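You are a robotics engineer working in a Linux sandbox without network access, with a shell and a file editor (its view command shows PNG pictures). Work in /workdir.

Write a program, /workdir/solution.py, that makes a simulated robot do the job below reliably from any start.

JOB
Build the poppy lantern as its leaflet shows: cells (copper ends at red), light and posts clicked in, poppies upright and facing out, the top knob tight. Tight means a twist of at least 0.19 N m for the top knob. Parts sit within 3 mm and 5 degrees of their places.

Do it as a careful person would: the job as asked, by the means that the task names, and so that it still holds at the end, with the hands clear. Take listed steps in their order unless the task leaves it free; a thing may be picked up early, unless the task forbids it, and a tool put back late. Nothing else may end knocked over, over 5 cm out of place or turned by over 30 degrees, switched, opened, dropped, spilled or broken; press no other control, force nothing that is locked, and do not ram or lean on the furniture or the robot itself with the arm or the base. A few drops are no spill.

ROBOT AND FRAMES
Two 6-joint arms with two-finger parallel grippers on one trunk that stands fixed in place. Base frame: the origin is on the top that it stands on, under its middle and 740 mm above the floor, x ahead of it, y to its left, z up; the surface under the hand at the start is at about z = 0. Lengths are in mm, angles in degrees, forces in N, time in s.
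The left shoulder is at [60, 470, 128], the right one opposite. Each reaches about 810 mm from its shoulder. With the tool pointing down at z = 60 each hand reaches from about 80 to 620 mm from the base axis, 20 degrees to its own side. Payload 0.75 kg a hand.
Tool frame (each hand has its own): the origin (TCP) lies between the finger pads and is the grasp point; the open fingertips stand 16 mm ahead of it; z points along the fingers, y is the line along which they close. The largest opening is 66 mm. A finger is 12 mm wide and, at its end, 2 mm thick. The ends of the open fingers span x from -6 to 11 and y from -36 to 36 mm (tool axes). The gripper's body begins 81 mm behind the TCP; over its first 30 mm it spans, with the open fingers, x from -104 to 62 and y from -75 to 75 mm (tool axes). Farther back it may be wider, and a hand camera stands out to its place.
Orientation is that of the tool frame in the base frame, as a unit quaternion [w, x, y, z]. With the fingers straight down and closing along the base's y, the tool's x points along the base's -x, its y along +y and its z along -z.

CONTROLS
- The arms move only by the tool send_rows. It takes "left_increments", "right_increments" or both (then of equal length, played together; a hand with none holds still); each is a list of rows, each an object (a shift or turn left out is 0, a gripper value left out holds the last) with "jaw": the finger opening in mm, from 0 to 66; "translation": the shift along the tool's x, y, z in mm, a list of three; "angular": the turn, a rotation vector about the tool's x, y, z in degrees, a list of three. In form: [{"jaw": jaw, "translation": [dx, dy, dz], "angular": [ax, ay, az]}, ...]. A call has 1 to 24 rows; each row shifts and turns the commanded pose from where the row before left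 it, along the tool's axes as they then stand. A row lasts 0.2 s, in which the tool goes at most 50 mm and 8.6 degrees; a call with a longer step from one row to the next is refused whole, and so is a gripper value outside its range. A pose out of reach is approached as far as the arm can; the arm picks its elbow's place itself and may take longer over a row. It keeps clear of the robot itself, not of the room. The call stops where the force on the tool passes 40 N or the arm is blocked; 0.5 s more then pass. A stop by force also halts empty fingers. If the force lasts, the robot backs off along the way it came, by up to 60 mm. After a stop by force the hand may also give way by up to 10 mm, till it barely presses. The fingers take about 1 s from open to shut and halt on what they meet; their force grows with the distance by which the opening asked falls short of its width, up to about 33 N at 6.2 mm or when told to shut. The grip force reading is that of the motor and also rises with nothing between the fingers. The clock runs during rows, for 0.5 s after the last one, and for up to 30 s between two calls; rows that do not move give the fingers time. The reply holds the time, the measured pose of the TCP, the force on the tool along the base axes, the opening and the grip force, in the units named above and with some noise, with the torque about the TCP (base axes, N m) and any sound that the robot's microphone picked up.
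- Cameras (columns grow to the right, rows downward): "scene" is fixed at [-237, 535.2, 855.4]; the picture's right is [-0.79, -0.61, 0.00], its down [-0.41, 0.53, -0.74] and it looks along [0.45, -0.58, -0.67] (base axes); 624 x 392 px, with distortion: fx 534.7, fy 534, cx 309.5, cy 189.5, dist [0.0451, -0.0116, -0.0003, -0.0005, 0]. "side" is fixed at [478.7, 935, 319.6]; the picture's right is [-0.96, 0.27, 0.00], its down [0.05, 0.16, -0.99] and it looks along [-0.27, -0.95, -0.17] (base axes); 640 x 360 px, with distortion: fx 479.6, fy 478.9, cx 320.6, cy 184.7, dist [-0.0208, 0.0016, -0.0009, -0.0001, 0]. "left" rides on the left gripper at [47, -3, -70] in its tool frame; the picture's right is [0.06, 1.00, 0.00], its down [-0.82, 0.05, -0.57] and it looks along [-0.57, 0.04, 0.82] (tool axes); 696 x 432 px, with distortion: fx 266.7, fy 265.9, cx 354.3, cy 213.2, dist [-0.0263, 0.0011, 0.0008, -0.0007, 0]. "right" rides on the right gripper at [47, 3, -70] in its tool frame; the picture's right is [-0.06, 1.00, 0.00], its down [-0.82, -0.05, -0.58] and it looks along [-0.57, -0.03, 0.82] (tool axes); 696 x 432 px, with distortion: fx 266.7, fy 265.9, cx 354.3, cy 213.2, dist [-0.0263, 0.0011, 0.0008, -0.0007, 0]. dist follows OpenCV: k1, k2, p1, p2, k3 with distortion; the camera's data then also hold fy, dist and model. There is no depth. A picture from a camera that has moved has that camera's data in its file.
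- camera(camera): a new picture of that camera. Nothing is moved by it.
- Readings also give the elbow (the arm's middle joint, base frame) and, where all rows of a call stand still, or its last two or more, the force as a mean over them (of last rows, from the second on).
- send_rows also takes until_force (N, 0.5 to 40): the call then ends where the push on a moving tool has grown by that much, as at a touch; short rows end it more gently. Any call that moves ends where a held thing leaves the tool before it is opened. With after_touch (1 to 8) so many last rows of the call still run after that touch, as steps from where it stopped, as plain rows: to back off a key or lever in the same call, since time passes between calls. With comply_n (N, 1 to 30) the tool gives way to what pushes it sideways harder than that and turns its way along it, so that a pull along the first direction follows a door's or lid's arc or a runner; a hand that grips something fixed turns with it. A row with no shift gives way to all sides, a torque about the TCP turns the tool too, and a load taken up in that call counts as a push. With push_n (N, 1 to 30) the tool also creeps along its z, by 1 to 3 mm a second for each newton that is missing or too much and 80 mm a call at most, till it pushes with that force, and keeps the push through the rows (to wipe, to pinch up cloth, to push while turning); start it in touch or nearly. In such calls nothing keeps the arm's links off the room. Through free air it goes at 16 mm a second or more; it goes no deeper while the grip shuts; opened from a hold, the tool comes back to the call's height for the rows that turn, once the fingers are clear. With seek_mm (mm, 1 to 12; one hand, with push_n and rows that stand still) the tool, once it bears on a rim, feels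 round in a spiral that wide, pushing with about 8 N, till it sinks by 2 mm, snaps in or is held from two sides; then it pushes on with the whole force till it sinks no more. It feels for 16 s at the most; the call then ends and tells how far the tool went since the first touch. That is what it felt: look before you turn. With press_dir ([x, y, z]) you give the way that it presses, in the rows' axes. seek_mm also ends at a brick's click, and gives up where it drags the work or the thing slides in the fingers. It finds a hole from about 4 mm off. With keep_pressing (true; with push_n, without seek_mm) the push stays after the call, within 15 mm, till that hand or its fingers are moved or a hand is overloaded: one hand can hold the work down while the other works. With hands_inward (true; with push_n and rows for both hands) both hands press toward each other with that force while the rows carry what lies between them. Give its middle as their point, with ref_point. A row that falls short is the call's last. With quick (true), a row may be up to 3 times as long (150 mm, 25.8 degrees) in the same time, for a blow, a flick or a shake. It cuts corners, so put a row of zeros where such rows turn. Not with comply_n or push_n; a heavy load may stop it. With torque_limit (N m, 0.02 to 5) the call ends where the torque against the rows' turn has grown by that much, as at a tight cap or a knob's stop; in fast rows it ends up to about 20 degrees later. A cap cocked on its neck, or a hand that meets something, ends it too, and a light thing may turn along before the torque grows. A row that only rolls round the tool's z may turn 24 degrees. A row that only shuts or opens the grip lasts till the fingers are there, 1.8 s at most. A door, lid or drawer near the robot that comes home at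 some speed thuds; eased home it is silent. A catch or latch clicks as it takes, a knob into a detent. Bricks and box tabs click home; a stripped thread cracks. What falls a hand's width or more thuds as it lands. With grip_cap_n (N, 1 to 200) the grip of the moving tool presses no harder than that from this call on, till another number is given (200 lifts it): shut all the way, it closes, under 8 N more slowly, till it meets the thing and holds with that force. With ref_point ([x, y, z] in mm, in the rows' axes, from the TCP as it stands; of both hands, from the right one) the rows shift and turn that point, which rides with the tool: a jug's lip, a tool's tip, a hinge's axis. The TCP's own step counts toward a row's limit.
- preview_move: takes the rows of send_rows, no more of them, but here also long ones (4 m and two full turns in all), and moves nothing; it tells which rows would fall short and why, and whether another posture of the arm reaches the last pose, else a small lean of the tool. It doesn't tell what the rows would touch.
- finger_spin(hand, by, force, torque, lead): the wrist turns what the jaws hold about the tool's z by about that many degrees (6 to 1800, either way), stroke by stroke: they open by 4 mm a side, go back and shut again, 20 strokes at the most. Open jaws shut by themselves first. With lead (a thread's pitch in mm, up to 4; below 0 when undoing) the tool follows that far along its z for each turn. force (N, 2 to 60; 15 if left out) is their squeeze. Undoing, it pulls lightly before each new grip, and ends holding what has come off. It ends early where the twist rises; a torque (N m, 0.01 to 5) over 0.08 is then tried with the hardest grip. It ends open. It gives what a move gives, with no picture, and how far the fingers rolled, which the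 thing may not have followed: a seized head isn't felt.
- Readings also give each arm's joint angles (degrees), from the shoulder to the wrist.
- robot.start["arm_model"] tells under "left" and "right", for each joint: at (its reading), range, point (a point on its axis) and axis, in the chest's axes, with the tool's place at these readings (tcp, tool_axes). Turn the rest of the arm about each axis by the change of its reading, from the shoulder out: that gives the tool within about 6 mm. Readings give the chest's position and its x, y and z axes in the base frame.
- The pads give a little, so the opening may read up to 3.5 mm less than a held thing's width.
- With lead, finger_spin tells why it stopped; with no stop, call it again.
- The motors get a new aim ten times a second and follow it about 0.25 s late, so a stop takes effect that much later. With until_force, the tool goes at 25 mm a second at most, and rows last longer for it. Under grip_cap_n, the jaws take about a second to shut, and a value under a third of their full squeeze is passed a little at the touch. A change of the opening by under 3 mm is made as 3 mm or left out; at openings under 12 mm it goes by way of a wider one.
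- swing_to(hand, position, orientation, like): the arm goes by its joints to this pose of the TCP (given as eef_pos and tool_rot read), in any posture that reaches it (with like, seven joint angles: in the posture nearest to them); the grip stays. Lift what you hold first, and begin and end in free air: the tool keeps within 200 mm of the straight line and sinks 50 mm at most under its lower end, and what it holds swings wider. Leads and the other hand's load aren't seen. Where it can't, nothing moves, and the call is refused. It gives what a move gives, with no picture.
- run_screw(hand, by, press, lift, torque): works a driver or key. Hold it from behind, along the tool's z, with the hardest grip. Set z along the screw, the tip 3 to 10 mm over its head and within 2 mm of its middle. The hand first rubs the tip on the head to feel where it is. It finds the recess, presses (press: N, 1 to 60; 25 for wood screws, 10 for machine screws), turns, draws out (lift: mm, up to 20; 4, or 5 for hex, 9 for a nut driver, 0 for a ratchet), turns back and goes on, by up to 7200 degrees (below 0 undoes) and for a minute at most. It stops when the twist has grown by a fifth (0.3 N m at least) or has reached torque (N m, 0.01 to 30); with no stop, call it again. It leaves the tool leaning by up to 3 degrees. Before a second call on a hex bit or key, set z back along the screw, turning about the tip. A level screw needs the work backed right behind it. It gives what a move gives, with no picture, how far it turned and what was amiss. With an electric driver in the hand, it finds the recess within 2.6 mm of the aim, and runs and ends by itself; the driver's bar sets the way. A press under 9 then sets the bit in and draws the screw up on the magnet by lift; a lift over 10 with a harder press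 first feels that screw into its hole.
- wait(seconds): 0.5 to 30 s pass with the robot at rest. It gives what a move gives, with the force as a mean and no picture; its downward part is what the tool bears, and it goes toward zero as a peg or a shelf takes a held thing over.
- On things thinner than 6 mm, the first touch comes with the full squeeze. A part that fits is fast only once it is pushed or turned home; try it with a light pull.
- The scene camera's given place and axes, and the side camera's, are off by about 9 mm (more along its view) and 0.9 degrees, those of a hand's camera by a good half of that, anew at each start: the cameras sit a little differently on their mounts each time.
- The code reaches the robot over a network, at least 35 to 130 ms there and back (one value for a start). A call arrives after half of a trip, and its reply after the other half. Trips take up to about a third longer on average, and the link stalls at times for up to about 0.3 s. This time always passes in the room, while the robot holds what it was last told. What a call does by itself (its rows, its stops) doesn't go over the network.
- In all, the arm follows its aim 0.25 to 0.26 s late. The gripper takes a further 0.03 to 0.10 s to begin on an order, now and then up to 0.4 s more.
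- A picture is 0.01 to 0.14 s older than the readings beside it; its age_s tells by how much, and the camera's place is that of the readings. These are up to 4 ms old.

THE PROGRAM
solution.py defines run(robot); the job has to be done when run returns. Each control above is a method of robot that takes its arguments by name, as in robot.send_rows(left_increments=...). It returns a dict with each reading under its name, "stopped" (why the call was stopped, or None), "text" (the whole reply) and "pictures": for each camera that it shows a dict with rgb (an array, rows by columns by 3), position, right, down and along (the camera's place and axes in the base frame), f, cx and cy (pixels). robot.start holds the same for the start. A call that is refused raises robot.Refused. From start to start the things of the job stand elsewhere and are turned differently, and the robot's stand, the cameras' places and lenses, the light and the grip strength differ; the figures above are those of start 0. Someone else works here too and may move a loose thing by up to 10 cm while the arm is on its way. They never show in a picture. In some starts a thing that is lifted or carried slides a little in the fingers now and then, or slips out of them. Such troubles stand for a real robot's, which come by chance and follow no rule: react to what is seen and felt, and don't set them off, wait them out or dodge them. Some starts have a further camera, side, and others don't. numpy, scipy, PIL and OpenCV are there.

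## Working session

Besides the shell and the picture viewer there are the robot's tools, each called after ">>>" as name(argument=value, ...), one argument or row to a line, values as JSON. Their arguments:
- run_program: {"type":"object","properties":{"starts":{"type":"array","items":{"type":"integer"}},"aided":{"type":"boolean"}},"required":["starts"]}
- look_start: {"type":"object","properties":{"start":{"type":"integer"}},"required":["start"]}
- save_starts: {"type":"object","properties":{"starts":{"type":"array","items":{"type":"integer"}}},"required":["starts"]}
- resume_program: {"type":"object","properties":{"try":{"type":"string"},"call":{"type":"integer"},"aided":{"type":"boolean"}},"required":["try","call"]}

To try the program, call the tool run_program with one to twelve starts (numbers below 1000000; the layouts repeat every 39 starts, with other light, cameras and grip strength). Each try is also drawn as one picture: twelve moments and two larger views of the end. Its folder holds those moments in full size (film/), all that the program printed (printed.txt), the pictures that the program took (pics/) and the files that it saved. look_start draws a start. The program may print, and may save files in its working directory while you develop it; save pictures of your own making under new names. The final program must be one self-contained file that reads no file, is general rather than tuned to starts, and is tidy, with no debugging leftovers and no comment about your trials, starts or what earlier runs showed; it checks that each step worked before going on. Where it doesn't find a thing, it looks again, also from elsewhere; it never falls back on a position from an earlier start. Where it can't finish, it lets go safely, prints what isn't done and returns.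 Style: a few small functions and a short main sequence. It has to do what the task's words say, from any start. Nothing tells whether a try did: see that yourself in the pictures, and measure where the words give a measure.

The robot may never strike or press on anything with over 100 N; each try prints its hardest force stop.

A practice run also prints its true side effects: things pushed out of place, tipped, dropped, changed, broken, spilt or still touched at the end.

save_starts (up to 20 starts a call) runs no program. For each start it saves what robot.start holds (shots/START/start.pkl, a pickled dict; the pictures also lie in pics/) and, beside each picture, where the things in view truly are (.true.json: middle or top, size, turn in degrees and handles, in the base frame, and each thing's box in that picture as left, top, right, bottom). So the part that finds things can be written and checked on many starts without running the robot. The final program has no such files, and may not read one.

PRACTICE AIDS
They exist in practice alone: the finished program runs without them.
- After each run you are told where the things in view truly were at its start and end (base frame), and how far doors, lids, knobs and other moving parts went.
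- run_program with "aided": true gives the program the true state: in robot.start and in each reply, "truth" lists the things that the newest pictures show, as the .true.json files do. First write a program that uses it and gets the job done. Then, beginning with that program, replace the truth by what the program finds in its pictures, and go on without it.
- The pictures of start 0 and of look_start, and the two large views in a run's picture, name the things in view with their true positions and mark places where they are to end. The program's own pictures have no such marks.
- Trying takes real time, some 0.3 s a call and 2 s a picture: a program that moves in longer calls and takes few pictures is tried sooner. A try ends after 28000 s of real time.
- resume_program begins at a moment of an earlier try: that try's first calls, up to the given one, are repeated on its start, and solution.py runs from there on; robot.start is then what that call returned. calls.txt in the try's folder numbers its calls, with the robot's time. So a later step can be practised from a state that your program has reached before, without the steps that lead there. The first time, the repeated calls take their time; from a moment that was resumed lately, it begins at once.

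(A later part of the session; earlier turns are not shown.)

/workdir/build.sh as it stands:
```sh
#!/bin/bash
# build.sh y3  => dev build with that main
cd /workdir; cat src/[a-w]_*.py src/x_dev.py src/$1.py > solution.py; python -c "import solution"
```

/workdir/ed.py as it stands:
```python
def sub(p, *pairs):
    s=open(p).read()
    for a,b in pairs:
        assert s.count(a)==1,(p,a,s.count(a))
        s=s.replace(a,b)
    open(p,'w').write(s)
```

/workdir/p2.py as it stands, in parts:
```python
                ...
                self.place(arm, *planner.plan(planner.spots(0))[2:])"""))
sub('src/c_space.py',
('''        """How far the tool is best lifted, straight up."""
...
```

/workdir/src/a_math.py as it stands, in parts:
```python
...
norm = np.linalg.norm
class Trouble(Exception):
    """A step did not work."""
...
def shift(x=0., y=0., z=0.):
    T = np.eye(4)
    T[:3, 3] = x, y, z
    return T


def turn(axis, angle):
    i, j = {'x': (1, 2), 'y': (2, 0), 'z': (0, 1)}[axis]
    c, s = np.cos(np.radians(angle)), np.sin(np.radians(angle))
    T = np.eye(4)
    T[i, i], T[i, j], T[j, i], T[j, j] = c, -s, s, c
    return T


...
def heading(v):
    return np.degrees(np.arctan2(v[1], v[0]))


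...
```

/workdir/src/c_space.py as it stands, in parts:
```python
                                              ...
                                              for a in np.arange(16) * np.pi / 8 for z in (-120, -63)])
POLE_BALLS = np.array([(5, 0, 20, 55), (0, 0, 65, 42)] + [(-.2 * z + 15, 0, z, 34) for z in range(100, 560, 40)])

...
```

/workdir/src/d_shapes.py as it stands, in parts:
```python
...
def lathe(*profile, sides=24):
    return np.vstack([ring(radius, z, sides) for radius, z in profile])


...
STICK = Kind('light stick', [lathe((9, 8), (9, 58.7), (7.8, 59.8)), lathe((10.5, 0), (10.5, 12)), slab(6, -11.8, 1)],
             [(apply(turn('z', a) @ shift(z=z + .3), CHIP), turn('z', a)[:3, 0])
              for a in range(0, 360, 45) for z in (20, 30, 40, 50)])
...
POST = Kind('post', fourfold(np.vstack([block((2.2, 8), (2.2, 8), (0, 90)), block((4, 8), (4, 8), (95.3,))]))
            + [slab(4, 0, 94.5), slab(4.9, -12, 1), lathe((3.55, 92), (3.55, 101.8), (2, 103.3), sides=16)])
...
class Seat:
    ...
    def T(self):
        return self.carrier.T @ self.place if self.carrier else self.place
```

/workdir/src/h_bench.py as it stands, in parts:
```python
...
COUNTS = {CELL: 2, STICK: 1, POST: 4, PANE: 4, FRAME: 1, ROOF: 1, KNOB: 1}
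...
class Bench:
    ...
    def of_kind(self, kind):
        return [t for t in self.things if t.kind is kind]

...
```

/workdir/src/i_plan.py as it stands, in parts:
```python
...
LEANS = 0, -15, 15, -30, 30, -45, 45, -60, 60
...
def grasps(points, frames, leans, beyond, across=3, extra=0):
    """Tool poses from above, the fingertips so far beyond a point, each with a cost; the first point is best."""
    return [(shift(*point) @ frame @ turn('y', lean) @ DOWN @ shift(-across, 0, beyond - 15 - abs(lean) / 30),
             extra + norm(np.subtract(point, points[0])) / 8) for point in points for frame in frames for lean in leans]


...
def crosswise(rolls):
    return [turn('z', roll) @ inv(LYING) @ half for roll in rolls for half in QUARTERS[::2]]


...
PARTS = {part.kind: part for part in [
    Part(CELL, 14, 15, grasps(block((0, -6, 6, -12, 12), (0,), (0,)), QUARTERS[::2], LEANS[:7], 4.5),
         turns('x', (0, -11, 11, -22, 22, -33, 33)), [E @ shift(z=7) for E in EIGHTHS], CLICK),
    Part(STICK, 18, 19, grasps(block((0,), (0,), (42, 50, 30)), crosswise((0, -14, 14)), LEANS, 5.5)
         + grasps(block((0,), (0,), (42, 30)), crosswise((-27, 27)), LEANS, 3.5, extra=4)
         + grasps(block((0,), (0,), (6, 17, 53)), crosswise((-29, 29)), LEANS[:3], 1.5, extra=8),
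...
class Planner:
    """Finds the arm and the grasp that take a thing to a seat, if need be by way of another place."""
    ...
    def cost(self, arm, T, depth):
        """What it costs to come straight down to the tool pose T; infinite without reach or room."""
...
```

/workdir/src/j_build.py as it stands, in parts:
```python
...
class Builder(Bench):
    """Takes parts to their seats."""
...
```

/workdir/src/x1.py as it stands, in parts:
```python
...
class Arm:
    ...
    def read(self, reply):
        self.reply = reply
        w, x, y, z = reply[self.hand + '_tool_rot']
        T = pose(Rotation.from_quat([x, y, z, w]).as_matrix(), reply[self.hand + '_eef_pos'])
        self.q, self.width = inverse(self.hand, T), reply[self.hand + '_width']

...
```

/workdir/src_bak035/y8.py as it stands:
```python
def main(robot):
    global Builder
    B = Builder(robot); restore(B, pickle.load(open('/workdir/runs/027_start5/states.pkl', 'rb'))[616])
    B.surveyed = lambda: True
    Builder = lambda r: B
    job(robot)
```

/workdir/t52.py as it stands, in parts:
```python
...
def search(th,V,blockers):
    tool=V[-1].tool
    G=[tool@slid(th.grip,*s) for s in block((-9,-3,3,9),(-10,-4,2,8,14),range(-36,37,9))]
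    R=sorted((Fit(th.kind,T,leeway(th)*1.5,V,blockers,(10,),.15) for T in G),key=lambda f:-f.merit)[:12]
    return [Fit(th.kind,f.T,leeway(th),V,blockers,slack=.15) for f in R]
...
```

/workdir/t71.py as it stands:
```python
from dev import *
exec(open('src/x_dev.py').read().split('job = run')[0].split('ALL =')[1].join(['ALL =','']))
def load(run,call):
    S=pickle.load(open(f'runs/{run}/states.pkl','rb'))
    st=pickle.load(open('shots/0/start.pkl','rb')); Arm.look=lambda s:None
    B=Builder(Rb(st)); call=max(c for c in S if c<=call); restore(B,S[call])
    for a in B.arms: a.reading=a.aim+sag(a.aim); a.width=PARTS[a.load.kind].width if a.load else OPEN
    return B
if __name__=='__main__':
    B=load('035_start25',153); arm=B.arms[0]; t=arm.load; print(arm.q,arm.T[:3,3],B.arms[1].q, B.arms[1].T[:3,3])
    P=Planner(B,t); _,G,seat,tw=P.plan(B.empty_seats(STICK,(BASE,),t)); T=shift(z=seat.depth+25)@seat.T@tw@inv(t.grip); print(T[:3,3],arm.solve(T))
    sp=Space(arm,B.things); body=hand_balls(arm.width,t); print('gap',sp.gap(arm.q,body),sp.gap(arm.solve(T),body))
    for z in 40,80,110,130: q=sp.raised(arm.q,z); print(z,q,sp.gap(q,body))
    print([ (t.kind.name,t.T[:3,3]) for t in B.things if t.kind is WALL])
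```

View /workdir/v/a.png

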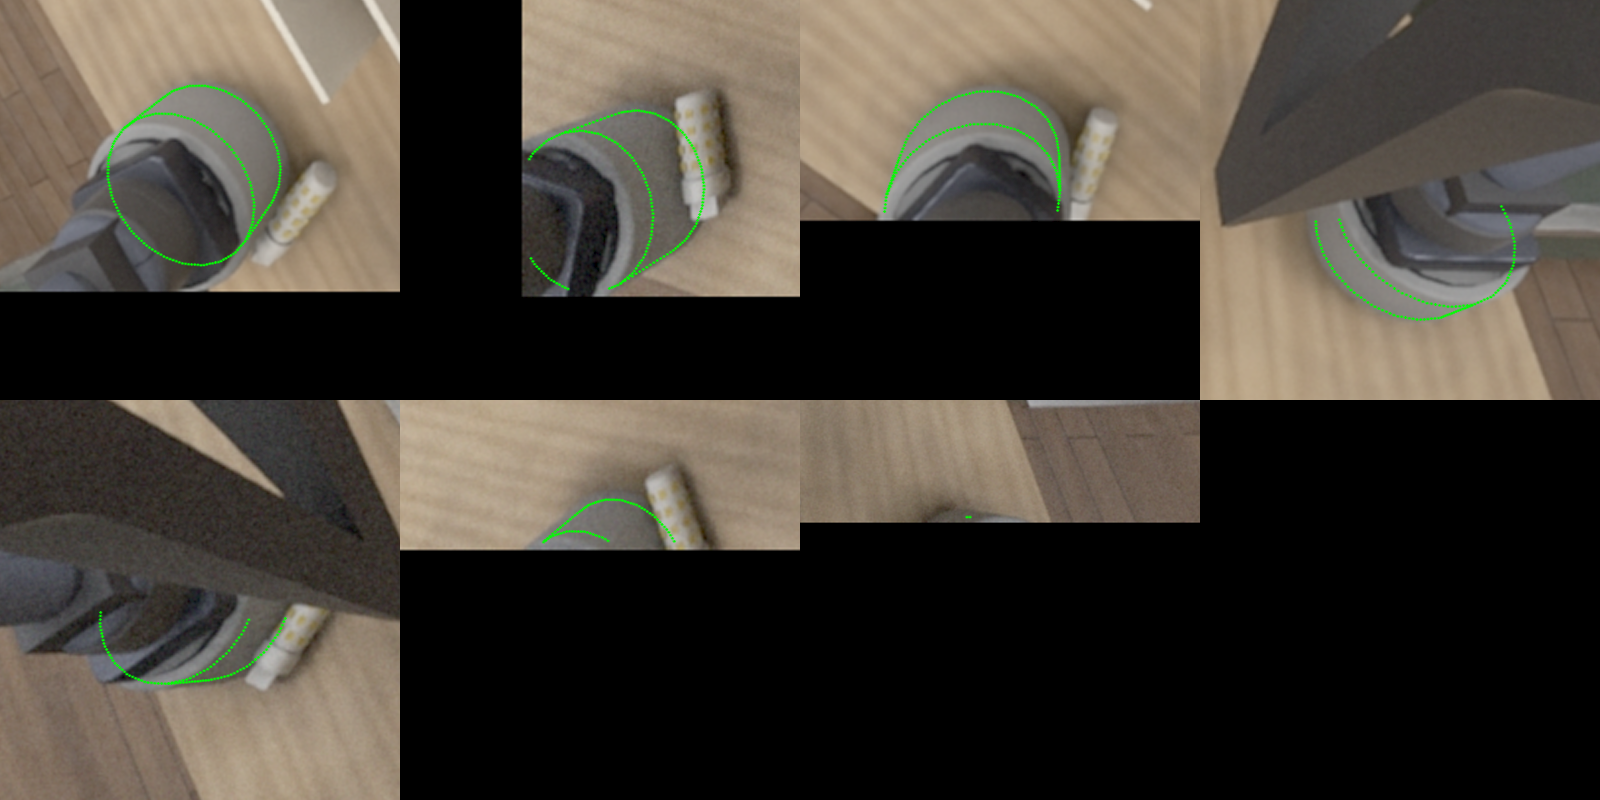

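```bash
cd /workdir && grep "^light stick\|find light" runs/037_start36/printed.txt; python - <<'P'
from ed import sub
sub('src/c_space.py',("POLE_BALLS = np.array([(5, 0, 20, 55), (0, 0, 65, 42)] + [(-.2 * z + 15, 0, z, 34) for z in range(100, 560, 40)])",
"""POLE_BALLS = np.array([(*point, 16) for point in lathe((33.5, 12), (33.5, 33), sides=16)] + [(0, 0, 65, 42)]
                      + [(-.2 * z + 15, 0, z, 34) for z in range(100, 560, 40)])"""))
P
ls src; head -3 src/c_space.py; cat > t91.py <<'P'
from t71 import *
B=load('037_start36',187); t,=B.of_kind(STICK); print(t.middle,t.T[:3,2])
ax=np.array([.92,.39,0]); ax/=norm(ax)
t.T=shift(39.7,-47.8,9.5)@turn('z',heading(ax))@turn('y',91)@shift(z=-24)
P=Planner(B,t); print(len(P.here))
part=PARTS[STICK]
for z in 42,50,55,58:
  for roll in 0,-14,14,-27,27:
    for beyond in 5.5,3.5,1.5:
      for lean in LEANS:
        for G,_ in grasps([(0,0,z)],crosswise((roll,)),[lean],beyond):
          for arm in B.arms:
            c=P.cost(arm,t.T@P.spin@G,0)
            if c<1e3: print(z,roll,beyond,lean,arm.hand,round(c,1))
P
python t91.py
```

```text
 find light stick 0.76 0.59 [128.48 -50.71 9.72]
light stick [143.3 -31.85 9.2 ] 176.78 [0.62 0.79 -0.03] 1.53
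 find light stick 0.92 0.55 [17.67 -57.18 10.95]
light stick [39.7 -47.79 9.2 ] 114.47 [0.92 0.39 -0.07] -0.44
 find light stick 0.7 0.47 [79.09 -33.5 14.54]
light stick [56.83 -42.46 14.66] 106.72 [-0.93 -0.37 0. ] 0.19
 find light stick 0.88 0.58 [17.24 -57.65 9.7 ]
light stick [39.14 -47.89 9.2 ] 120.0 [0.91 0.41 -0.05] 1.67
 find light stick 0.55 0.6 [18.14 -58.46 11.13]
 find light stick 0.53 0.38 [40.24 -45.7 17.76]
light stick [39.79 -48.21 9.2 ] 116.77 [0.9 0.43 -0.06] 0.0
 find light stick 0.89 0.55 [17.76 -58.15 10.07]
light stick [39.57 -48.2 9.2 ] 120.57 [0.91 0.41 -0.04] 0.98
 find light stick 0.75 0.54 [18.18 -58.47 10.54]
light stick [39.98 -48.49 9.2 ] 121.43 [0.91 0.42 -0.05] 0.61
 find light stick 0.92 0.54 [17.89 -57.54 10.59]
light stick [39.72 -47.68 9.2 ] 117.48 [0.91 0.41 -0.06] 0.56
 find light stick 0.91 0.53 [18.33 -57.78 10.61]
light stick [40.15 -47.87 9.2 ] 117.43 [0.91 0.41 -0.05] 0.54
 find light stick 0.81 0.51 [17.9 -57.53 10.7 ]
light stick [39.77 -47.79 9.2 ] 117.61 [0.91 0.41 -0.07] -0.08
a_math.py
b_arm.py
c_space.py
d_shapes.py
e1.txt
e_vision.py
f_find.py
g_calibrate.py
h_bench.py
i_plan.py
j_build.py
x1.py
x2.py
x_dev.py
y3.py
y4.py
y5.py
y6.py
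y7.py
y8.py
# ---------------------------------------------------------------- free space

def finger_balls():Traceback (most recent call last):
  File "/workdir/t91.py", line 1, in <module>
    from t71 import *
  File "/workdir/t71.py", line 1, in <module>
    from dev import *
  File "/workdir/dev.py", line 5, in <module>
    exec(''.join(open(f).read() for f in sorted(glob.glob('/workdir/src/[a-w]_*.py'))))
    ~~~~^^^^^^^^^^^^^^^^^^^^^^^^^^^^^^^^^^^^^^^^^^^^^^^^^^^^^^^^^^^^^^^^^^^^^^^^^^^^^^^
  File "<string>", line 291, in <module>
NameError: name 'lathe' is not defined
```

```bash
cd /workdir && mv src/c_space.py src/d_space.py && mv src/d_shapes.py src/c_shapes.py && python t91.py
```

```text
[ 39.7  -47.79   9.2 ] [ 0.92  0.39 -0.07]
18
42 0 5.5 -45 right 5.3
42 0 5.5 -45 left 5.5
42 0 3.5 -45 right 4.8
42 0 3.5 -45 left 5.0
42 0 1.5 -45 right 4.2
42 0 1.5 -45 left 4.4
42 14 5.5 30 right 5.5
42 14 5.5 30 left 5.7
42 14 3.5 -15 right 4.1
42 14 3.5 -15 left 3.9
42 14 3.5 15 right 3.5
42 14 3.5 15 left 3.6
42 14 3.5 -30 right 4.4
42 14 3.5 -30 left 4.3
42 14 3.5 30 right 3.5
42 14 3.5 30 left 3.7
42 14 3.5 -45 right 5.4
42 14 3.5 -45 left 5.4
42 14 1.5 -15 right 3.4
42 14 1.5 -15 left 3.2
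42 14 1.5 15 right 3.0
42 14 1.5 15 left 3.1
42 14 1.5 -30 right 3.2
42 14 1.5 -30 left 3.0
42 14 1.5 30 right 3.3
42 14 1.5 30 left 3.4
42 14 1.5 -45 right 3.6
42 14 1.5 -45 left 3.6
42 27 1.5 0 right 4.2
42 27 1.5 0 right 3.8
42 27 1.5 -15 right 4.8
42 27 1.5 -15 left 4.8
42 27 1.5 15 right 3.5
42 27 1.5 15 left 4.4
42 27 1.5 30 right 4.2
42 27 1.5 30 left 4.4
50 0 5.5 15 right 4.4
50 0 5.5 15 left 4.6
50 0 5.5 -30 right 2.8
50 0 5.5 -30 left 2.9
50 0 5.5 -45 right 3.8
50 0 5.5 -45 left 4.0
50 0 3.5 15 right 3.2
50 0 3.5 15 left 3.3
50 0 3.5 -30 right 2.4
50 0 3.5 -30 left 2.4
50 0 3.5 -45 right 3.9
50 0 3.5 -45 left 4.1
50 0 1.5 15 right 2.6
50 0 1.5 15 left 2.7
50 0 1.5 -30 right 1.9
50 0 1.5 -30 left 2.0
50 0 1.5 -45 right 4.0
50 0 1.5 -45 left 4.1
50 14 5.5 0 right 4.4
50 14 5.5 0 left 4.7
50 14 5.5 15 right 3.7
50 14 5.5 15 left 3.8
50 14 3.5 0 right 2.5
50 14 3.5 0 left 2.7
50 14 3.5 -15 right 2.2
50 14 3.5 -15 left 2.0
50 14 3.5 15 right 1.4
50 14 3.5 15 left 1.5
50 14 3.5 -30 right 2.7
50 14 3.5 -30 left 2.6
50 14 3.5 -45 right 4.5
50 14 3.5 -45 left 4.4
50 14 1.5 0 right 2.2
50 14 1.5 0 left 2.7
50 14 1.5 -15 right 1.4
50 14 1.5 -15 left 1.1
50 14 1.5 15 right 0.9
50 14 1.5 15 left 1.0
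50 14 1.5 -30 right 1.8
50 14 1.5 -30 left 1.6
50 14 1.5 -45 right 2.9
50 14 1.5 -45 left 2.8
50 27 1.5 0 right 2.7
50 27 1.5 0 right 2.3
50 27 1.5 -15 right 4.6
50 27 1.5 -15 left 4.2
50 27 1.5 15 right 3.1
50 27 1.5 15 left 3.7
50 27 1.5 30 right 4.4
50 27 1.5 30 left 4.6
55 0 5.5 -15 right 2.7
55 0 5.5 -15 left 2.7
55 0 5.5 15 right 2.5
55 0 5.5 15 left 2.7
55 0 5.5 -30 right 1.5
55 0 5.5 -30 left 1.5
55 0 5.5 -45 right 5.6
55 0 5.5 -45 left 5.7
55 0 3.5 -15 right 2.6
55 0 3.5 -15 left 2.5
55 0 3.5 15 right 1.9
55 0 3.5 15 left 2.1
55 0 3.5 -30 right 1.5
55 0 3.5 -30 left 1.5
55 0 3.5 -45 right 5.9
55 0 3.5 -45 left 6.1
55 0 1.5 -15 right 2.5
55 0 1.5 -15 left 2.4
55 0 1.5 15 right 1.5
55 0 1.5 15 left 1.7
55 0 1.5 -30 right 1.5
55 0 1.5 -30 left 1.5
55 0 1.5 -45 right 6.1
55 0 1.5 -45 left 6.2
55 14 5.5 0 right 4.6
55 14 5.5 0 right 3.0
55 14 5.5 0 left 3.1
55 14 5.5 15 right 3.3
55 14 5.5 15 left 3.3
55 14 3.5 0 right 2.7
55 14 3.5 0 left 3.0
55 14 3.5 0 right 0.9
55 14 3.5 0 left 1.2
55 14 3.5 -15 right 1.5
55 14 3.5 -15 left 1.2
55 14 3.5 15 right 0.9
55 14 3.5 15 left 1.0
55 14 3.5 -30 right 2.8
55 14 3.5 -30 left 2.7
55 14 3.5 -45 right 4.6
55 14 3.5 -45 left 4.5
55 14 1.5 0 right 2.4
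55 14 1.5 0 left 3.1
55 14 1.5 0 right 0.6
55 14 1.5 0 left 0.8
55 14 1.5 -15 right 1.0
55 14 1.5 -15 left 0.8
55 14 1.5 15 right 0.8
55 14 1.5 15 left 0.9
55 14 1.5 -30 right 1.8
55 14 1.5 -30 left 1.6
55 14 1.5 -45 right 3.0
55 14 1.5 -45 left 2.9
55 27 1.5 0 right 2.7
55 27 1.5 0 right 2.4
55 27 1.5 -15 right 4.8
55 27 1.5 -15 left 4.2
55 27 1.5 15 right 3.2
55 27 1.5 15 left 3.7
58 0 5.5 -15 right 2.6
58 0 5.5 -15 left 2.5
58 0 5.5 -30 right 1.5
58 0 5.5 -30 left 1.5
58 0 3.5 -15 right 2.2
58 0 3.5 -15 left 2.1
58 0 3.5 -30 right 1.5
58 0 3.5 -30 left 1.5
58 0 1.5 -15 right 2.1
58 0 1.5 -15 left 2.0
58 0 1.5 -30 right 1.5
58 0 1.5 -30 left 1.5
58 -14 3.5 -30 right 5.6
58 -14 3.5 -30 left 5.9
58 -14 1.5 -30 right 3.5
58 -14 1.5 -30 left 3.8
58 14 5.5 0 right 3.7
58 14 5.5 0 left 4.0
58 14 5.5 0 right 2.4
58 14 5.5 0 left 2.5
58 14 3.5 0 right 1.7
58 14 3.5 0 left 1.8
58 14 3.5 0 right 0.4
58 14 3.5 0 left 0.5
58 14 3.5 -15 right 1.5
58 14 3.5 -15 left 1.3
58 14 3.5 15 right 1.0
58 14 3.5 15 left 1.0
58 14 3.5 -30 right 2.9
58 14 3.5 -30 left 2.8
58 14 3.5 -45 right 4.7
58 14 3.5 -45 left 4.6
58 14 1.5 0 right 1.5
58 14 1.5 0 left 1.7
58 14 1.5 0 right 0.4
58 14 1.5 0 left 0.5
58 14 1.5 -15 right 1.0
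58 14 1.5 -15 left 0.8
58 14 1.5 15 right 0.8
58 14 1.5 15 left 0.9
58 14 1.5 -30 right 1.8
58 14 1.5 -30 left 1.6
58 14 1.5 -45 right 3.0
58 14 1.5 -45 left 3.0
58 27 1.5 0 right 2.8
58 27 1.5 0 right 2.4
58 27 1.5 -15 right 4.8
58 27 1.5 -15 left 4.2
58 27 1.5 15 right 3.3
58 27 1.5 15 left 3.7
```

```bash
cd /workdir && cat res.sh src/e1.txt src/y4.py src/y5.py src/y6.py src/y7.py src/y8.py
```

```text
#!/bin/bash
# res.sh RUN CALL [extra.py] : build a dev program that goes on with the job from that checkpoint
cd /workdir; cat > src/y8.py <<F
def main(robot):
    global Builder
    B = Builder(robot); restore(B, pickle.load(open('/workdir/runs/$1/states.pkl', 'rb'))[$2])
    B.surveyed = lambda: True
    Builder = lambda r: B
    job(robot)
F
[ -n "$3" ] && cat $3 >> src/y8.py
./build.sh y8
OFFS = [(3.5, 0), (0, -3.2), (-2, 2)]
_push = push_home
def push_home(arm, T, start, press):
    if OFFS:
        T[:2, 3] += OFFS.pop(0); arm.settle(shift(z=start) @ T, FINGERTIP, .4)
    return _push(arm, T, start, press)
main = job
def truth(robot, h='left'):
    r = robot.camera(camera=h)
    return [(t['name'][-4:], *t['centre'], t['yaw']) for t in r['truth'] if t['name'] in ('top knob', 'lantern base', 'lantern roof')]
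def roll(arm, angle, step=22, **options):
    count = int(np.ceil(abs(angle) / step)); row = {'angular': [0, 0, round(angle / count, 2)]}
    arm.note(arm.robot.send_rows(**{arm.hand + '_increments': [row] * count}, **options))
    arm.aim[5] += count * row['angular'][2]
def main(robot):
    B = Builder(robot); restore(B, pickle.load(open('/workdir/runs/019_start3/states.pkl', 'rb'))[565])
    arm = B.arms[0]; arm.aim = arm.reading - sag(arm.reading); arm.resync(); T0 = forward('right', [67.39, -0.7, 98.19, 1.36, 82.22, -13.04]); log(arm.q, truth(robot))
    def show(tag):
        r = arm.reply; log(tag, 't', r['time_s'], 'j6', arm.q[5], 'lag', arm.goal[5] - arm.q[5], 'd', arm.T[:3, 3] - T0[:3, 3], 'F', r['right_wrist_force'][2], 'M', r['right_torque'][2], 'w', arm.width)
    q0 = arm.q[5]; 
    for off in 5, 4, 3, 2.2, 1.5, .8:
        T = shift(y=off) @ T0 @ turn('z', -135 - q0)
        arm.glide([inverse(arm.hand, shift(z=15) @ T)]); arm.settle(shift(z=5) @ T, (0, 0, 20), .3); show('settled')
        for z in 2, -1, -4, -6:
            arm.plumb(T, z)
            if arm.support > 9: break
        show('down'); log(truth(robot))
        arm.rise(T, 9); show('up'); t = truth(robot); log(t)
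        if t[1][3] > 146: break
def main(robot):
    B = Builder(robot); restore(B, pickle.load(open('/workdir/runs/027_start12/states.pkl', 'rb'))[718])
    arm = B.arms[0]; thing = arm.load; base, = B.of_kind(BASE)
    _, G, seat, twin = Planner(B, thing).plan(B.empty_seats(KNOB, (BASE,), thing))
    B.go(arm, shift(z=28) @ seat.T @ twin @ inv(thing.grip), 33)
    def truth(tag):
        B.other(arm).look(); t = {t['name']: t for t in robot.last['truth']}
        log('T', tag, np.subtract(t['top knob']['centre'], t['top frame']['centre']) + (0, 0, 146), t['top knob']['tilt'], 'mine', apply(arm.T @ thing.grip, (0, 0, 15.5)) - seat.T[:3, 3] * (1, 1, 0), 'axis', (arm.T @ thing.grip)[:2, 2] * 57, 'base axis', base.T[:2, 2] * 57, 'q', arm.q)
    for k in range(3):
        B.sight(arm, seat); truth('sight')
    T = seat.T @ twin @ inv(thing.grip)
    for z in 20, 10, 5.5:
        arm.settle(shift(z=z) @ T, apply(thing.grip, (0, 0, 0)), .4); truth(z)
    views = [B.other(arm).view, arm.look()]; keep('sight', views, [base]); B.check_grip(arm, views); truth('again')
def main(robot):
    import re
    robot = robot.robot
    arm = Arm(robot, 'right'); rng = np.random.default_rng(1); out = []
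    space = Space(arm, [Thing(WALL, shift(y=-2000))]); body = hand_balls(OPEN)
    T0 = forward('right', arm.aim)
    while len(out) < 260:
        pole = len(out) >= 200
        a, r = (rng.uniform(-30, 150), rng.uniform(90, 220)) if not pole else (rng.uniform(-120, 30), rng.uniform(60, 160))
        c = np.zeros(3) if pole else SHOULDER['right'] * (1, 1, 0)
        u = np.array([np.cos(np.radians(a)), np.sin(np.radians(a)), 0])
        T = shift(*(c + r * u + rng.uniform(20, 120) * UP)) @ turn('z', rng.uniform(-180, 180)) @ turn('y', rng.uniform(-60, 60)) @ DOWN
        way = [shift(*u * d) @ T for d in (130, 90, 60, 30, 0, -30)]
        qs = [arm.solve(W) for W in way]
        if any(q is None for q in qs[:5]) or space.gap(qs[0], body) < 5: continue
        q0 = arm.q; mid = [forward('right', q0 + (qs[0] - q0) * f) for f in (.25, .5, .75)]
        P = [T0] + mid + way[:6 if qs[5] is not None else 5]
        rows = [dict(translation=s[:3].round(1).tolist(), angular=s[3:].round(2).tolist()) for s in (untwist(inv(x) @ y) for x, y in zip(P, P[1:]))]
        try: t = robot.preview_move(right_increments=rows)['text']
        except robot.Refused as e: t = 'REFUSED ' + str(e)
        out.append((P, t))
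        if len(out) < 6: print(t)
    pickle.dump(out, open('prev.pkl', 'wb'))
def main(robot):
    global Builder
    B = Builder(robot); restore(B, pickle.load(open('/workdir/runs/035_start32/states.pkl', 'rb'))[166])
    B.surveyed = lambda: True
    Builder = lambda r: B
    job(robot)
```

```bash
cd /workdir; cat > src/e2.txt <<'P'
COUNTS_ALL = dict(COUNTS)
_fit_all = Builder.fit_all
def fit_all(self, kind):
    if kind is POST: raise Trouble('enough')
    _fit_all(self, kind)
Builder.fit_all = fit_all
P
python - <<'P'
import pickle
print(list(pickle.load(open('/workdir/runs/037_start36/states.pkl','rb'))))
P
./res.sh 037_start36 161 src/e2.txt; sed -n 155,165p runs/037_start36/calls.txt
```

```text
[0, 68, 79, 100, 111, 134, 166, 188, 215, 237, 259, 281, 303, 325, 347]
155 335.0 s send_rows
156 335.0 s camera
157 337.1 s send_rows
158 337.1 s camera
159 340.1 s send_rows
160 340.2 s camera
161 342.9 s send_rows
162 344.0 s send_rows
163 348.0 s send_rows
164 348.1 s camera
165 350.9 s send_rows
```

```bash
cd /workdir && ./res.sh 037_start36 166 src/e2.txt
```

```text
(no output)
```

>>> resume_program(
  try="037_start36",
  call=166,
  aided=true,
)

```text
start 36: the program ran to its end; ended at 443 s after 42 calls; force stops 0; side effects: none; picture: runs/038_start36/film.png
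truly, at the start (base frame, mm): lantern base middle [283.0, -99.0, 21.0], turned -88.0 degrees; poppy pane middle [159.0, 75.0, 52.0], turned -90.0 degrees; poppy pane middle [195.0, 75.0, 52.0], turned -90.0 degrees; poppy pane middle [236.0, 75.0, 52.0], turned -90.0 degrees; poppy pane middle [272.0, 76.0, 52.0], turned -90.0 degrees; top frame middle [412.0, -303.0, 24.0], turned -85.0 degrees; lantern roof middle [443.0, -93.0, 19.0], turned 175.0 degrees; lantern cell middle [173.0, -186.0, 7.0], turned 29.0 degrees; lantern cell middle [249.0, -282.0, 17.0], turned -110.0 degrees; light stick middle [140.0, -33.0, 10.0], turned 51.0 degrees; grooved post middle [302.0, -276.0, 65.0], turned -110.0 degrees; grooved post middle [289.0, -313.0, 65.0], turned -110.0 degrees; grooved post middle [276.0, -349.0, 65.0], turned -110.0 degrees; grooved post middle [263.0, -386.0, 65.0], turned -110.0 degrees; top knob middle [401.0, 117.0, 15.0], turned -2.0 degrees; panel rack middle [216.0, 75.0, 10.0], turned -90.0 degrees
truly, at the end (base frame, mm): lantern base middle [283.0, -98.0, 21.0], turned -88.0 degrees; poppy pane middle [159.0, 75.0, 52.0], turned -90.0 degrees; poppy pane middle [195.0, 75.0, 52.0], turned -90.0 degrees; poppy pane middle [236.0, 75.0, 52.0], turned -90.0 degrees; poppy pane middle [272.0, 76.0, 52.0], turned -90.0 degrees; top frame middle [412.0, -303.0, 24.0], turned -85.0 degrees; lantern roof middle [443.0, -93.0, 19.0], turned 175.0 degrees; lantern cell middle [309.0, -98.0, 37.0], turned -88.0 degrees; lantern cell middle [257.0, -99.0, 37.0], turned -88.0 degrees; light stick middle [283.0, -98.0, 52.0], turned 1.0 degrees; grooved post middle [302.0, -276.0, 65.0], turned -110.0 degrees; grooved post middle [289.0, -313.0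, 65.0], turned -110.0 degrees; grooved post middle [276.0, -349.0, 65.0], turned -110.0 degrees; grooved post middle [263.0, -386.0, 65.0], turned -110.0 degrees; top knob middle [401.0, 117.0, 15.0], turned -2.0 degrees; motor driver middle [326.0, 415.0, 22.0], turned -90.0 degrees
```

```bash
cd /workdir && python - <<'P'
import glob,re,numpy as np
for f in sorted(glob.glob('runs/0[23]*/printed.txt')):
    for l in open(f):
        m=re.match(r'TRUTH moved (.*?) \[(.*?)\] -> \[(.*?)\] tilt (\S+) call (\d+)',l)
        if m:
            a,b=[np.array(x.split(),float) for x in m.group(2,3)]
            if np.linalg.norm(a-b)>22 and 'cell' not in m.group(1) or ('cell' in m.group(1) and b[2]<25 and np.linalg.norm(a-b)>22): print(f.split('/')[1],m.group(1),a,b,m.group(4),m.group(5))
P
cat t80.py t28.py; grep -h "Setback" runs/02[4-9]*/printed.txt runs/03[5-7]*/printed.txt | sort | uniq -c | sort -rn
```

```text
020_start3 lantern base [ 191. -141.   21.] [ 179. -111.   25.] 5 36
020_start3 poppy pane [181. -95.  74.] [143. -92.  82.] 5 36
020_start3 poppy pane [181. -95.  74.] [204. -71.  79.] 5 36
020_start3 light stick [ 191. -141.   52.] [ 182. -112.   56.] 5 36
020_start3 grooved post [ 245. -177.   73.] [ 203. -174.   73.] 5 36
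020_start3 grooved post [ 136. -105.   73.] [ 122. -133.   81.] 5 36
020_start3 grooved post [ 136. -105.   73.] [163. -51.  81.] 5 36
024_start4 lantern cell [  74. -254.    7.] [  39. -255.    7.] 101 75
025_start10 light stick [235. -46.  95.] [236. -47.  52.] 0 191
025_start10 grooved post [302. -51. 114.] [301. -51.  73.] 0 226
025_start10 grooved post [ 233. -113.  115.] [ 232. -112.   73.] 0 250
025_start10 grooved post [238.  18. 115.] [240.  18.  73.] 0 284
025_start10 grooved post [172. -42. 110.] [171. -43.  73.] 0 318
025_start13 light stick [157. -40.  91.] [155. -39.  52.] 2 173
025_start13 grooved post [219. -32. 114.] [220. -33.  73.] 0 205
025_start13 grooved post [ 160. -104.  115.] [ 162. -104.   73.] 0 231
025_start13 grooved post [149.  26. 116.] [148.  25.  73.] 0 264
025_start13 grooved post [ 89. -44. 113.] [ 90. -46.  73.] 0 296
025_start2 light stick [298. -65.  91.] [300. -65.  52.] 0 174
025_start2 grooved post [256. -14. 116.] [257. -16.  73.] 0 207
025_start2 grooved post [ 252. -106.  116.] [ 251. -108.   73.] 0 236
025_start2 grooved post [348. -22. 113.] [349. -21.  73.] 0 272
025_start2 grooved post [ 343. -114.  113.] [ 343. -113.   73.] 0 304
025_start7 grooved post [258. -19. 118.] [256. -20.  73.] 0 353
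025_start7 grooved post [ 236. -108.  118.] [ 236. -109.   73.] 0 382
025_start7 grooved post [346. -40. 115.] [346. -40.  73.] 0 411
025_start7 grooved post [ 327. -131.  112.] [ 326. -129.   73.] 0 447
025_start9 light stick [236. -87.  93.] [235. -87.  52.] 0 165
025_start9 grooved post [298. -67. 118.] [297. -68.  73.] 0 194
027_start12 top knob [378.  51.  15.] [329.  47.  13.] 90 731
035_start10 poppy pane [257. 167.  52.] [253. 170.  87.] 8 509
035_start10 lantern base [237. -47.  21.] [221. -69.  21.] 0 512
035_start10 poppy pane [205. -14.  74.] [ 147. -267.    2.] 90 512
035_start10 panel rack [117. -50. 142.] [124.  53.  10.] 0 534
037_start36 light stick [140. -33.  10.] [ 36. -47.  10.] 92 142
from dev import *
import sys
def bench(k):
    st=pickle.load(open(f'shots/{k}/start.pkl','rb')); B=Builder(Rb(st)); B.things=from_truth({str(i):[t] for i,t in enumerate(true_things(k)) if "centre" in t})+[Thing(WALL,shift(y=-580)),Thing(BEYOND,np.eye(4))]
    xm=max(t.middle[0]+(65 if t.kind in(ROOF,FRAME) else 15) for t in B.things if t.kind in(ROOF,FRAME,KNOB)); 
    B.things.append(Thing(LEAFLET,shift(max(490,xm+5),-80)@turn('y',25)))
    for t in B.of_kind(PANE):
        if t.T[0,0]>0: t.T=t.T@QUARTERS[2]
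    for t in B.of_kind(CELL):
        if t.T[2,3]>8: t.T[2,3]=max(t.T[2,3],14)
    return B
def upto(B,last):
    for kind in COUNTS:
        if kind is last: break
        for t in B.of_kind(kind):
            s=B.empty_seats(kind,(BASE,),t)[0]; t.T,t.seat,t.home=s.T,s,True
if __name__=='__main__':
  for k in map(int,sys.argv[1:]):
    B=bench(k); upto(B,PANE); out=f'{k} base {B.of_kind(BASE)[0].T[:2,3].round()} panes'
    f=lambda o:'/'.join('%.0f'%min((c for (a,_),(c,_) in o.items() if a is arm),default=99) for arm in B.arms).replace('99','-')
    for t in sorted(B.of_kind(PANE),key=lambda t:t.T[0,3]):
        P=Planner(B,t); out+=' '+f(P.options(t.T,14,P.holds))
    out+=' seats'
    for s in B.empty_seats(PANE,(BASE,)): out+=' '+f(P.options(s.T,s.depth,P.holds))
    print(out)
from dev import *
import sys
for k in map(int,sys.argv[1:]):
    st=pickle.load(open(f'shots/{k}/start.pkl','rb')); B=Bench(Rb(st)); B.things=from_truth({str(i):[t] for i,t in enumerate(true_things(k)) if "centre" in t})+[Thing(WALL,shift(y=-580)),Thing(BEYOND,np.eye(4))]
    xm=max(t.middle[0]+(65 if t.kind in(ROOF,FRAME) else 15) for t in B.things if t.kind in(ROOF,FRAME,KNOB)); 
    B.things.append(Thing(LEAFLET,shift(max(490,xm+5),-80)@turn('y',25)))
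    for t in B.of_kind(PANE):
        if t.T[0,0]>0: t.T=t.T@QUARTERS[2]
    for t in B.of_kind(CELL):
        if t.T[2,3]>8: t.T[2,3]=max(t.T[2,3],14)
    out=[]; t0=time.time()
    for kind in CELL,STICK,POST,PANE,FRAME,ROOF,KNOB:
        loose=B.of_kind(kind); o=[]
        for n in range(12):
            if not loose: break
            t=min(loose,key=lambda t:(t.seat is None,norm(t.T[:3,3]-SHOULDER['right']))); seats=B.empty_seats(kind,(BASE,),t)
            P=Planner(B,t)
            try: arm,G,seat,twin=P.plan(seats,[x for x in loose if x is not t and kind is PANE])
            except Trouble: o.append('XXX'); loose.remove(t); B.things.remove(t); B.things.append(Thing(kind,seats[0].T)); continue
            t.T=seat.T; t.seat=seat; fin=seat in seats
            if P.total>(5 if kind is PANE else 13) or not fin: o.append(f"{arm.hand[0]}{'' if fin else '>'}{P.total:.0f}")
            if fin: loose.remove(t)
        if o: out+=[kind.name.split()[-1],*o]
    print(k,' '.join(out),end=' | ',flush=True)
     17 Setback: no grasp takes the light stick on.
     14 Setback: the right arm could not follow.
     10 Setback: the rack is not where it was.
     10 Setback: the base is not where it was.
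      9 Setback: the light stick is not where it was.
      9 Setback: a top frame was not found.
      8 Setback: the knob is not where it was.
      6 Setback: the cell does not go in.
      5 Setback: the pane is not where it was.
      4 Setback: the left arm could not follow.
      4 Setback: the cell is not where it was.
      4 Setback: row 1 steps farther than a row can; nothing moved.
      4 Setback: a light stick was not found.
      3 Setback: the pane does not go in.
      3 Setback: the light stick does not go in.
      3 Setback: no grasp takes the pane on.
      3 Setback: no grasp takes the cell on.
      2 Setback: the right arm has no free way.
      2 Setback: a knob was not found.
      1 Setback: the top frame is not where it was.
      1 Setback: the roof is not where it was.
      1 Setback: the fingers missed the light stick.
      1 Setback: something holds the left arm back.
      1 Setback: no grasp takes the knob on.
      1 Setback: a roof was not found.
```

```bash
cd /workdir && python - <<'P'
import glob,re,numpy as np
for f in sorted(glob.glob('runs/02[67]*/printed.txt')+glob.glob('runs/03[567]*/printed.txt')):
    L=open(f).read().split('\n'); n=0
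    for i,l in enumerate(L):
        m=re.match(r'Setback: (?:the|a) (.*?) (is not where|was not found)',l)
        if m and n<2:
            n+=1; k=m.group(1)
            def block(rng):
                out=[]
                for j in rng:
                    if L[j].startswith(k+' ['): out.append(re.search(r'\[(.*?)\] (\S+)',L[j]).group(0))
                    elif out and (L[j].startswith('wall') or L[j].startswith('PICK')): break
                return out
            print(f.split('/')[1],l[9:],'|',block(range(i,-1,-1))[::-1],'->',block(range(i,len(L))))
P
```

```text
026_start14 the cell is not where it was. | ['[112.11 -214. 6.5 ] 81.97', '[252.44 -273.41 14.76] -84.55'] -> ['[182.74 -141.66 6.5 ] 81.53', '[252.17 -273.28 14.64] -84.58']
027_start12 the knob is not where it was. | ['[375.15 54.22 14.73] 27.87'] -> ['[325.92 48.99 15.58] 3.03']
027_start12 the knob is not where it was. | ['[325.92 48.99 15.58] 3.03'] -> ['[55.98 -553.92 15.13] 11.74']
027_start5 the pane is not where it was. | ['[242.14 155.51 50.54] -165.42', '[202.6 145.22 50.88] -165.38', '[167.7 136.1 51.28] -165.46', '[276.85 164.49 50.25] -165.32'] -> ['[268.22 168.2 49.38] 15.03']
027_start5 a roof was not found. | ['[391.13 -16.07 17.23] 75.36'] -> ['[391.38 -16.22 17.36] 75.4']
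027_start8 the light stick is not where it was. | ['[-5.67 -318.72 14.71] -65.37'] -> ['[-7.53 -320.32 9.2 ] 105.88']
027_start8 the light stick is not where it was. | ['[172.81 260.64 13.62] -163.85'] -> ['[0.38 -318.03 13.53] 105.07']
035_start10 the pane is not where it was. | ['[334.94 130.3 51.3 ] 155.77', '[367.93 115.46 51.24] 155.81', '[297.72 146.86 50.87] 155.86', '[264.79 161.78 50.84] 155.96'] -> ['[257.54 169. 50.85] 155.75', '[360.99 121.89 50.47] 155.95']
035_start10 the base is not where it was. | ['[235.02 -46.52 19.81] 41.92'] -> ['[222.15 -66.83 19.91] 55.16']
035_start25 the top frame is not where it was. | ['[401.74 -238.07 23.53] 87.52'] -> []
035_start25 a top frame was not found. | ['[401.74 -238.07 23.53] 87.52'] -> []
035_start30 the light stick is not where it was. | ['[219.63 -352.06 9.2 ] -178.7'] -> ['[431.62 -378.21 9.2 ] -133.7']
035_start32 the light stick is not where it was. | ['[123.3 -350.78 11.3 ] -91.63'] -> ['[146.21 -370.75 9.2 ] -95.3']
035_start8 a light stick was not found. | ['[-7.19 -320.63 9.2 ] 105.98'] -> ['[-30.54 -331.71 9.2 ] 112.2']
035_start8 the light stick is not where it was. | ['[-30.54 -331.71 9.2 ] 112.2'] -> ['[-15.49 -327.07 13.39] 113.41']
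036_start10 the pane is not where it was. | ['[334.29 130.19 50.66] 155.82', '[296.99 146.79 50.74] 155.81', '[367.14 115.57 50.87] 155.88', '[263.99 161.42 50.92] 155.79'] -> ['[298.09 147.53 51.59] 155.29', '[265.24 162.47 52.17] 155.27', '[368.47 115.38 50.81] 155.39']
036_start17 the cell is not where it was. | ['[171.17 -120.62 6.5 ] -167.29', '[189.86 -234.72 14.02] -90.0'] -> ['[122.95 -138.55 6.5 ] -165.92']
036_start17 a light stick was not found. | ['[18.31 -120.58 9.2 ] 111.63'] -> ['[19.5 -115.5 12.98] -157.63']
036_start32 the pane is not where it was. | ['[256.32 77.33 50.62] -176.85', '[297.12 79.76 50.53] -176.82', '[332.97 81.78 50.48] -176.83', '[220.2 75.05 50.83] -176.75'] -> ['[334.42 75.88 51.28] -176.55']
036_start35 the roof is not where it was. | ['[427.6 -129.91 17.2 ] 75.82'] -> ['[342.95 -108.75 17.36] 75.82']
037_start24 the knob is not where it was. | ['[404.8 80.47 14.83] 2.54'] -> ['[402.45 176.17 15.46] 0.86']
037_start33 the cell is not where it was. | ['[286.3 -241.75 14.87] -90.4', '[132.93 -189.07 6.5 ] -118.18'] -> ['[285.91 -241.3 15.39] -90.62', '[189.76 -160.33 6.5 ] -6.02']
037_start36 the light stick is not where it was. | ['[143.3 -31.85 9.2 ] 176.78'] -> ['[39.7 -47.79 9.2 ] 114.47']
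037_start36 the light stick is not where it was. | ['[56.83 -42.46 14.66] 106.72'] -> ['[39.14 -47.89 9.2 ] 120.0']
```

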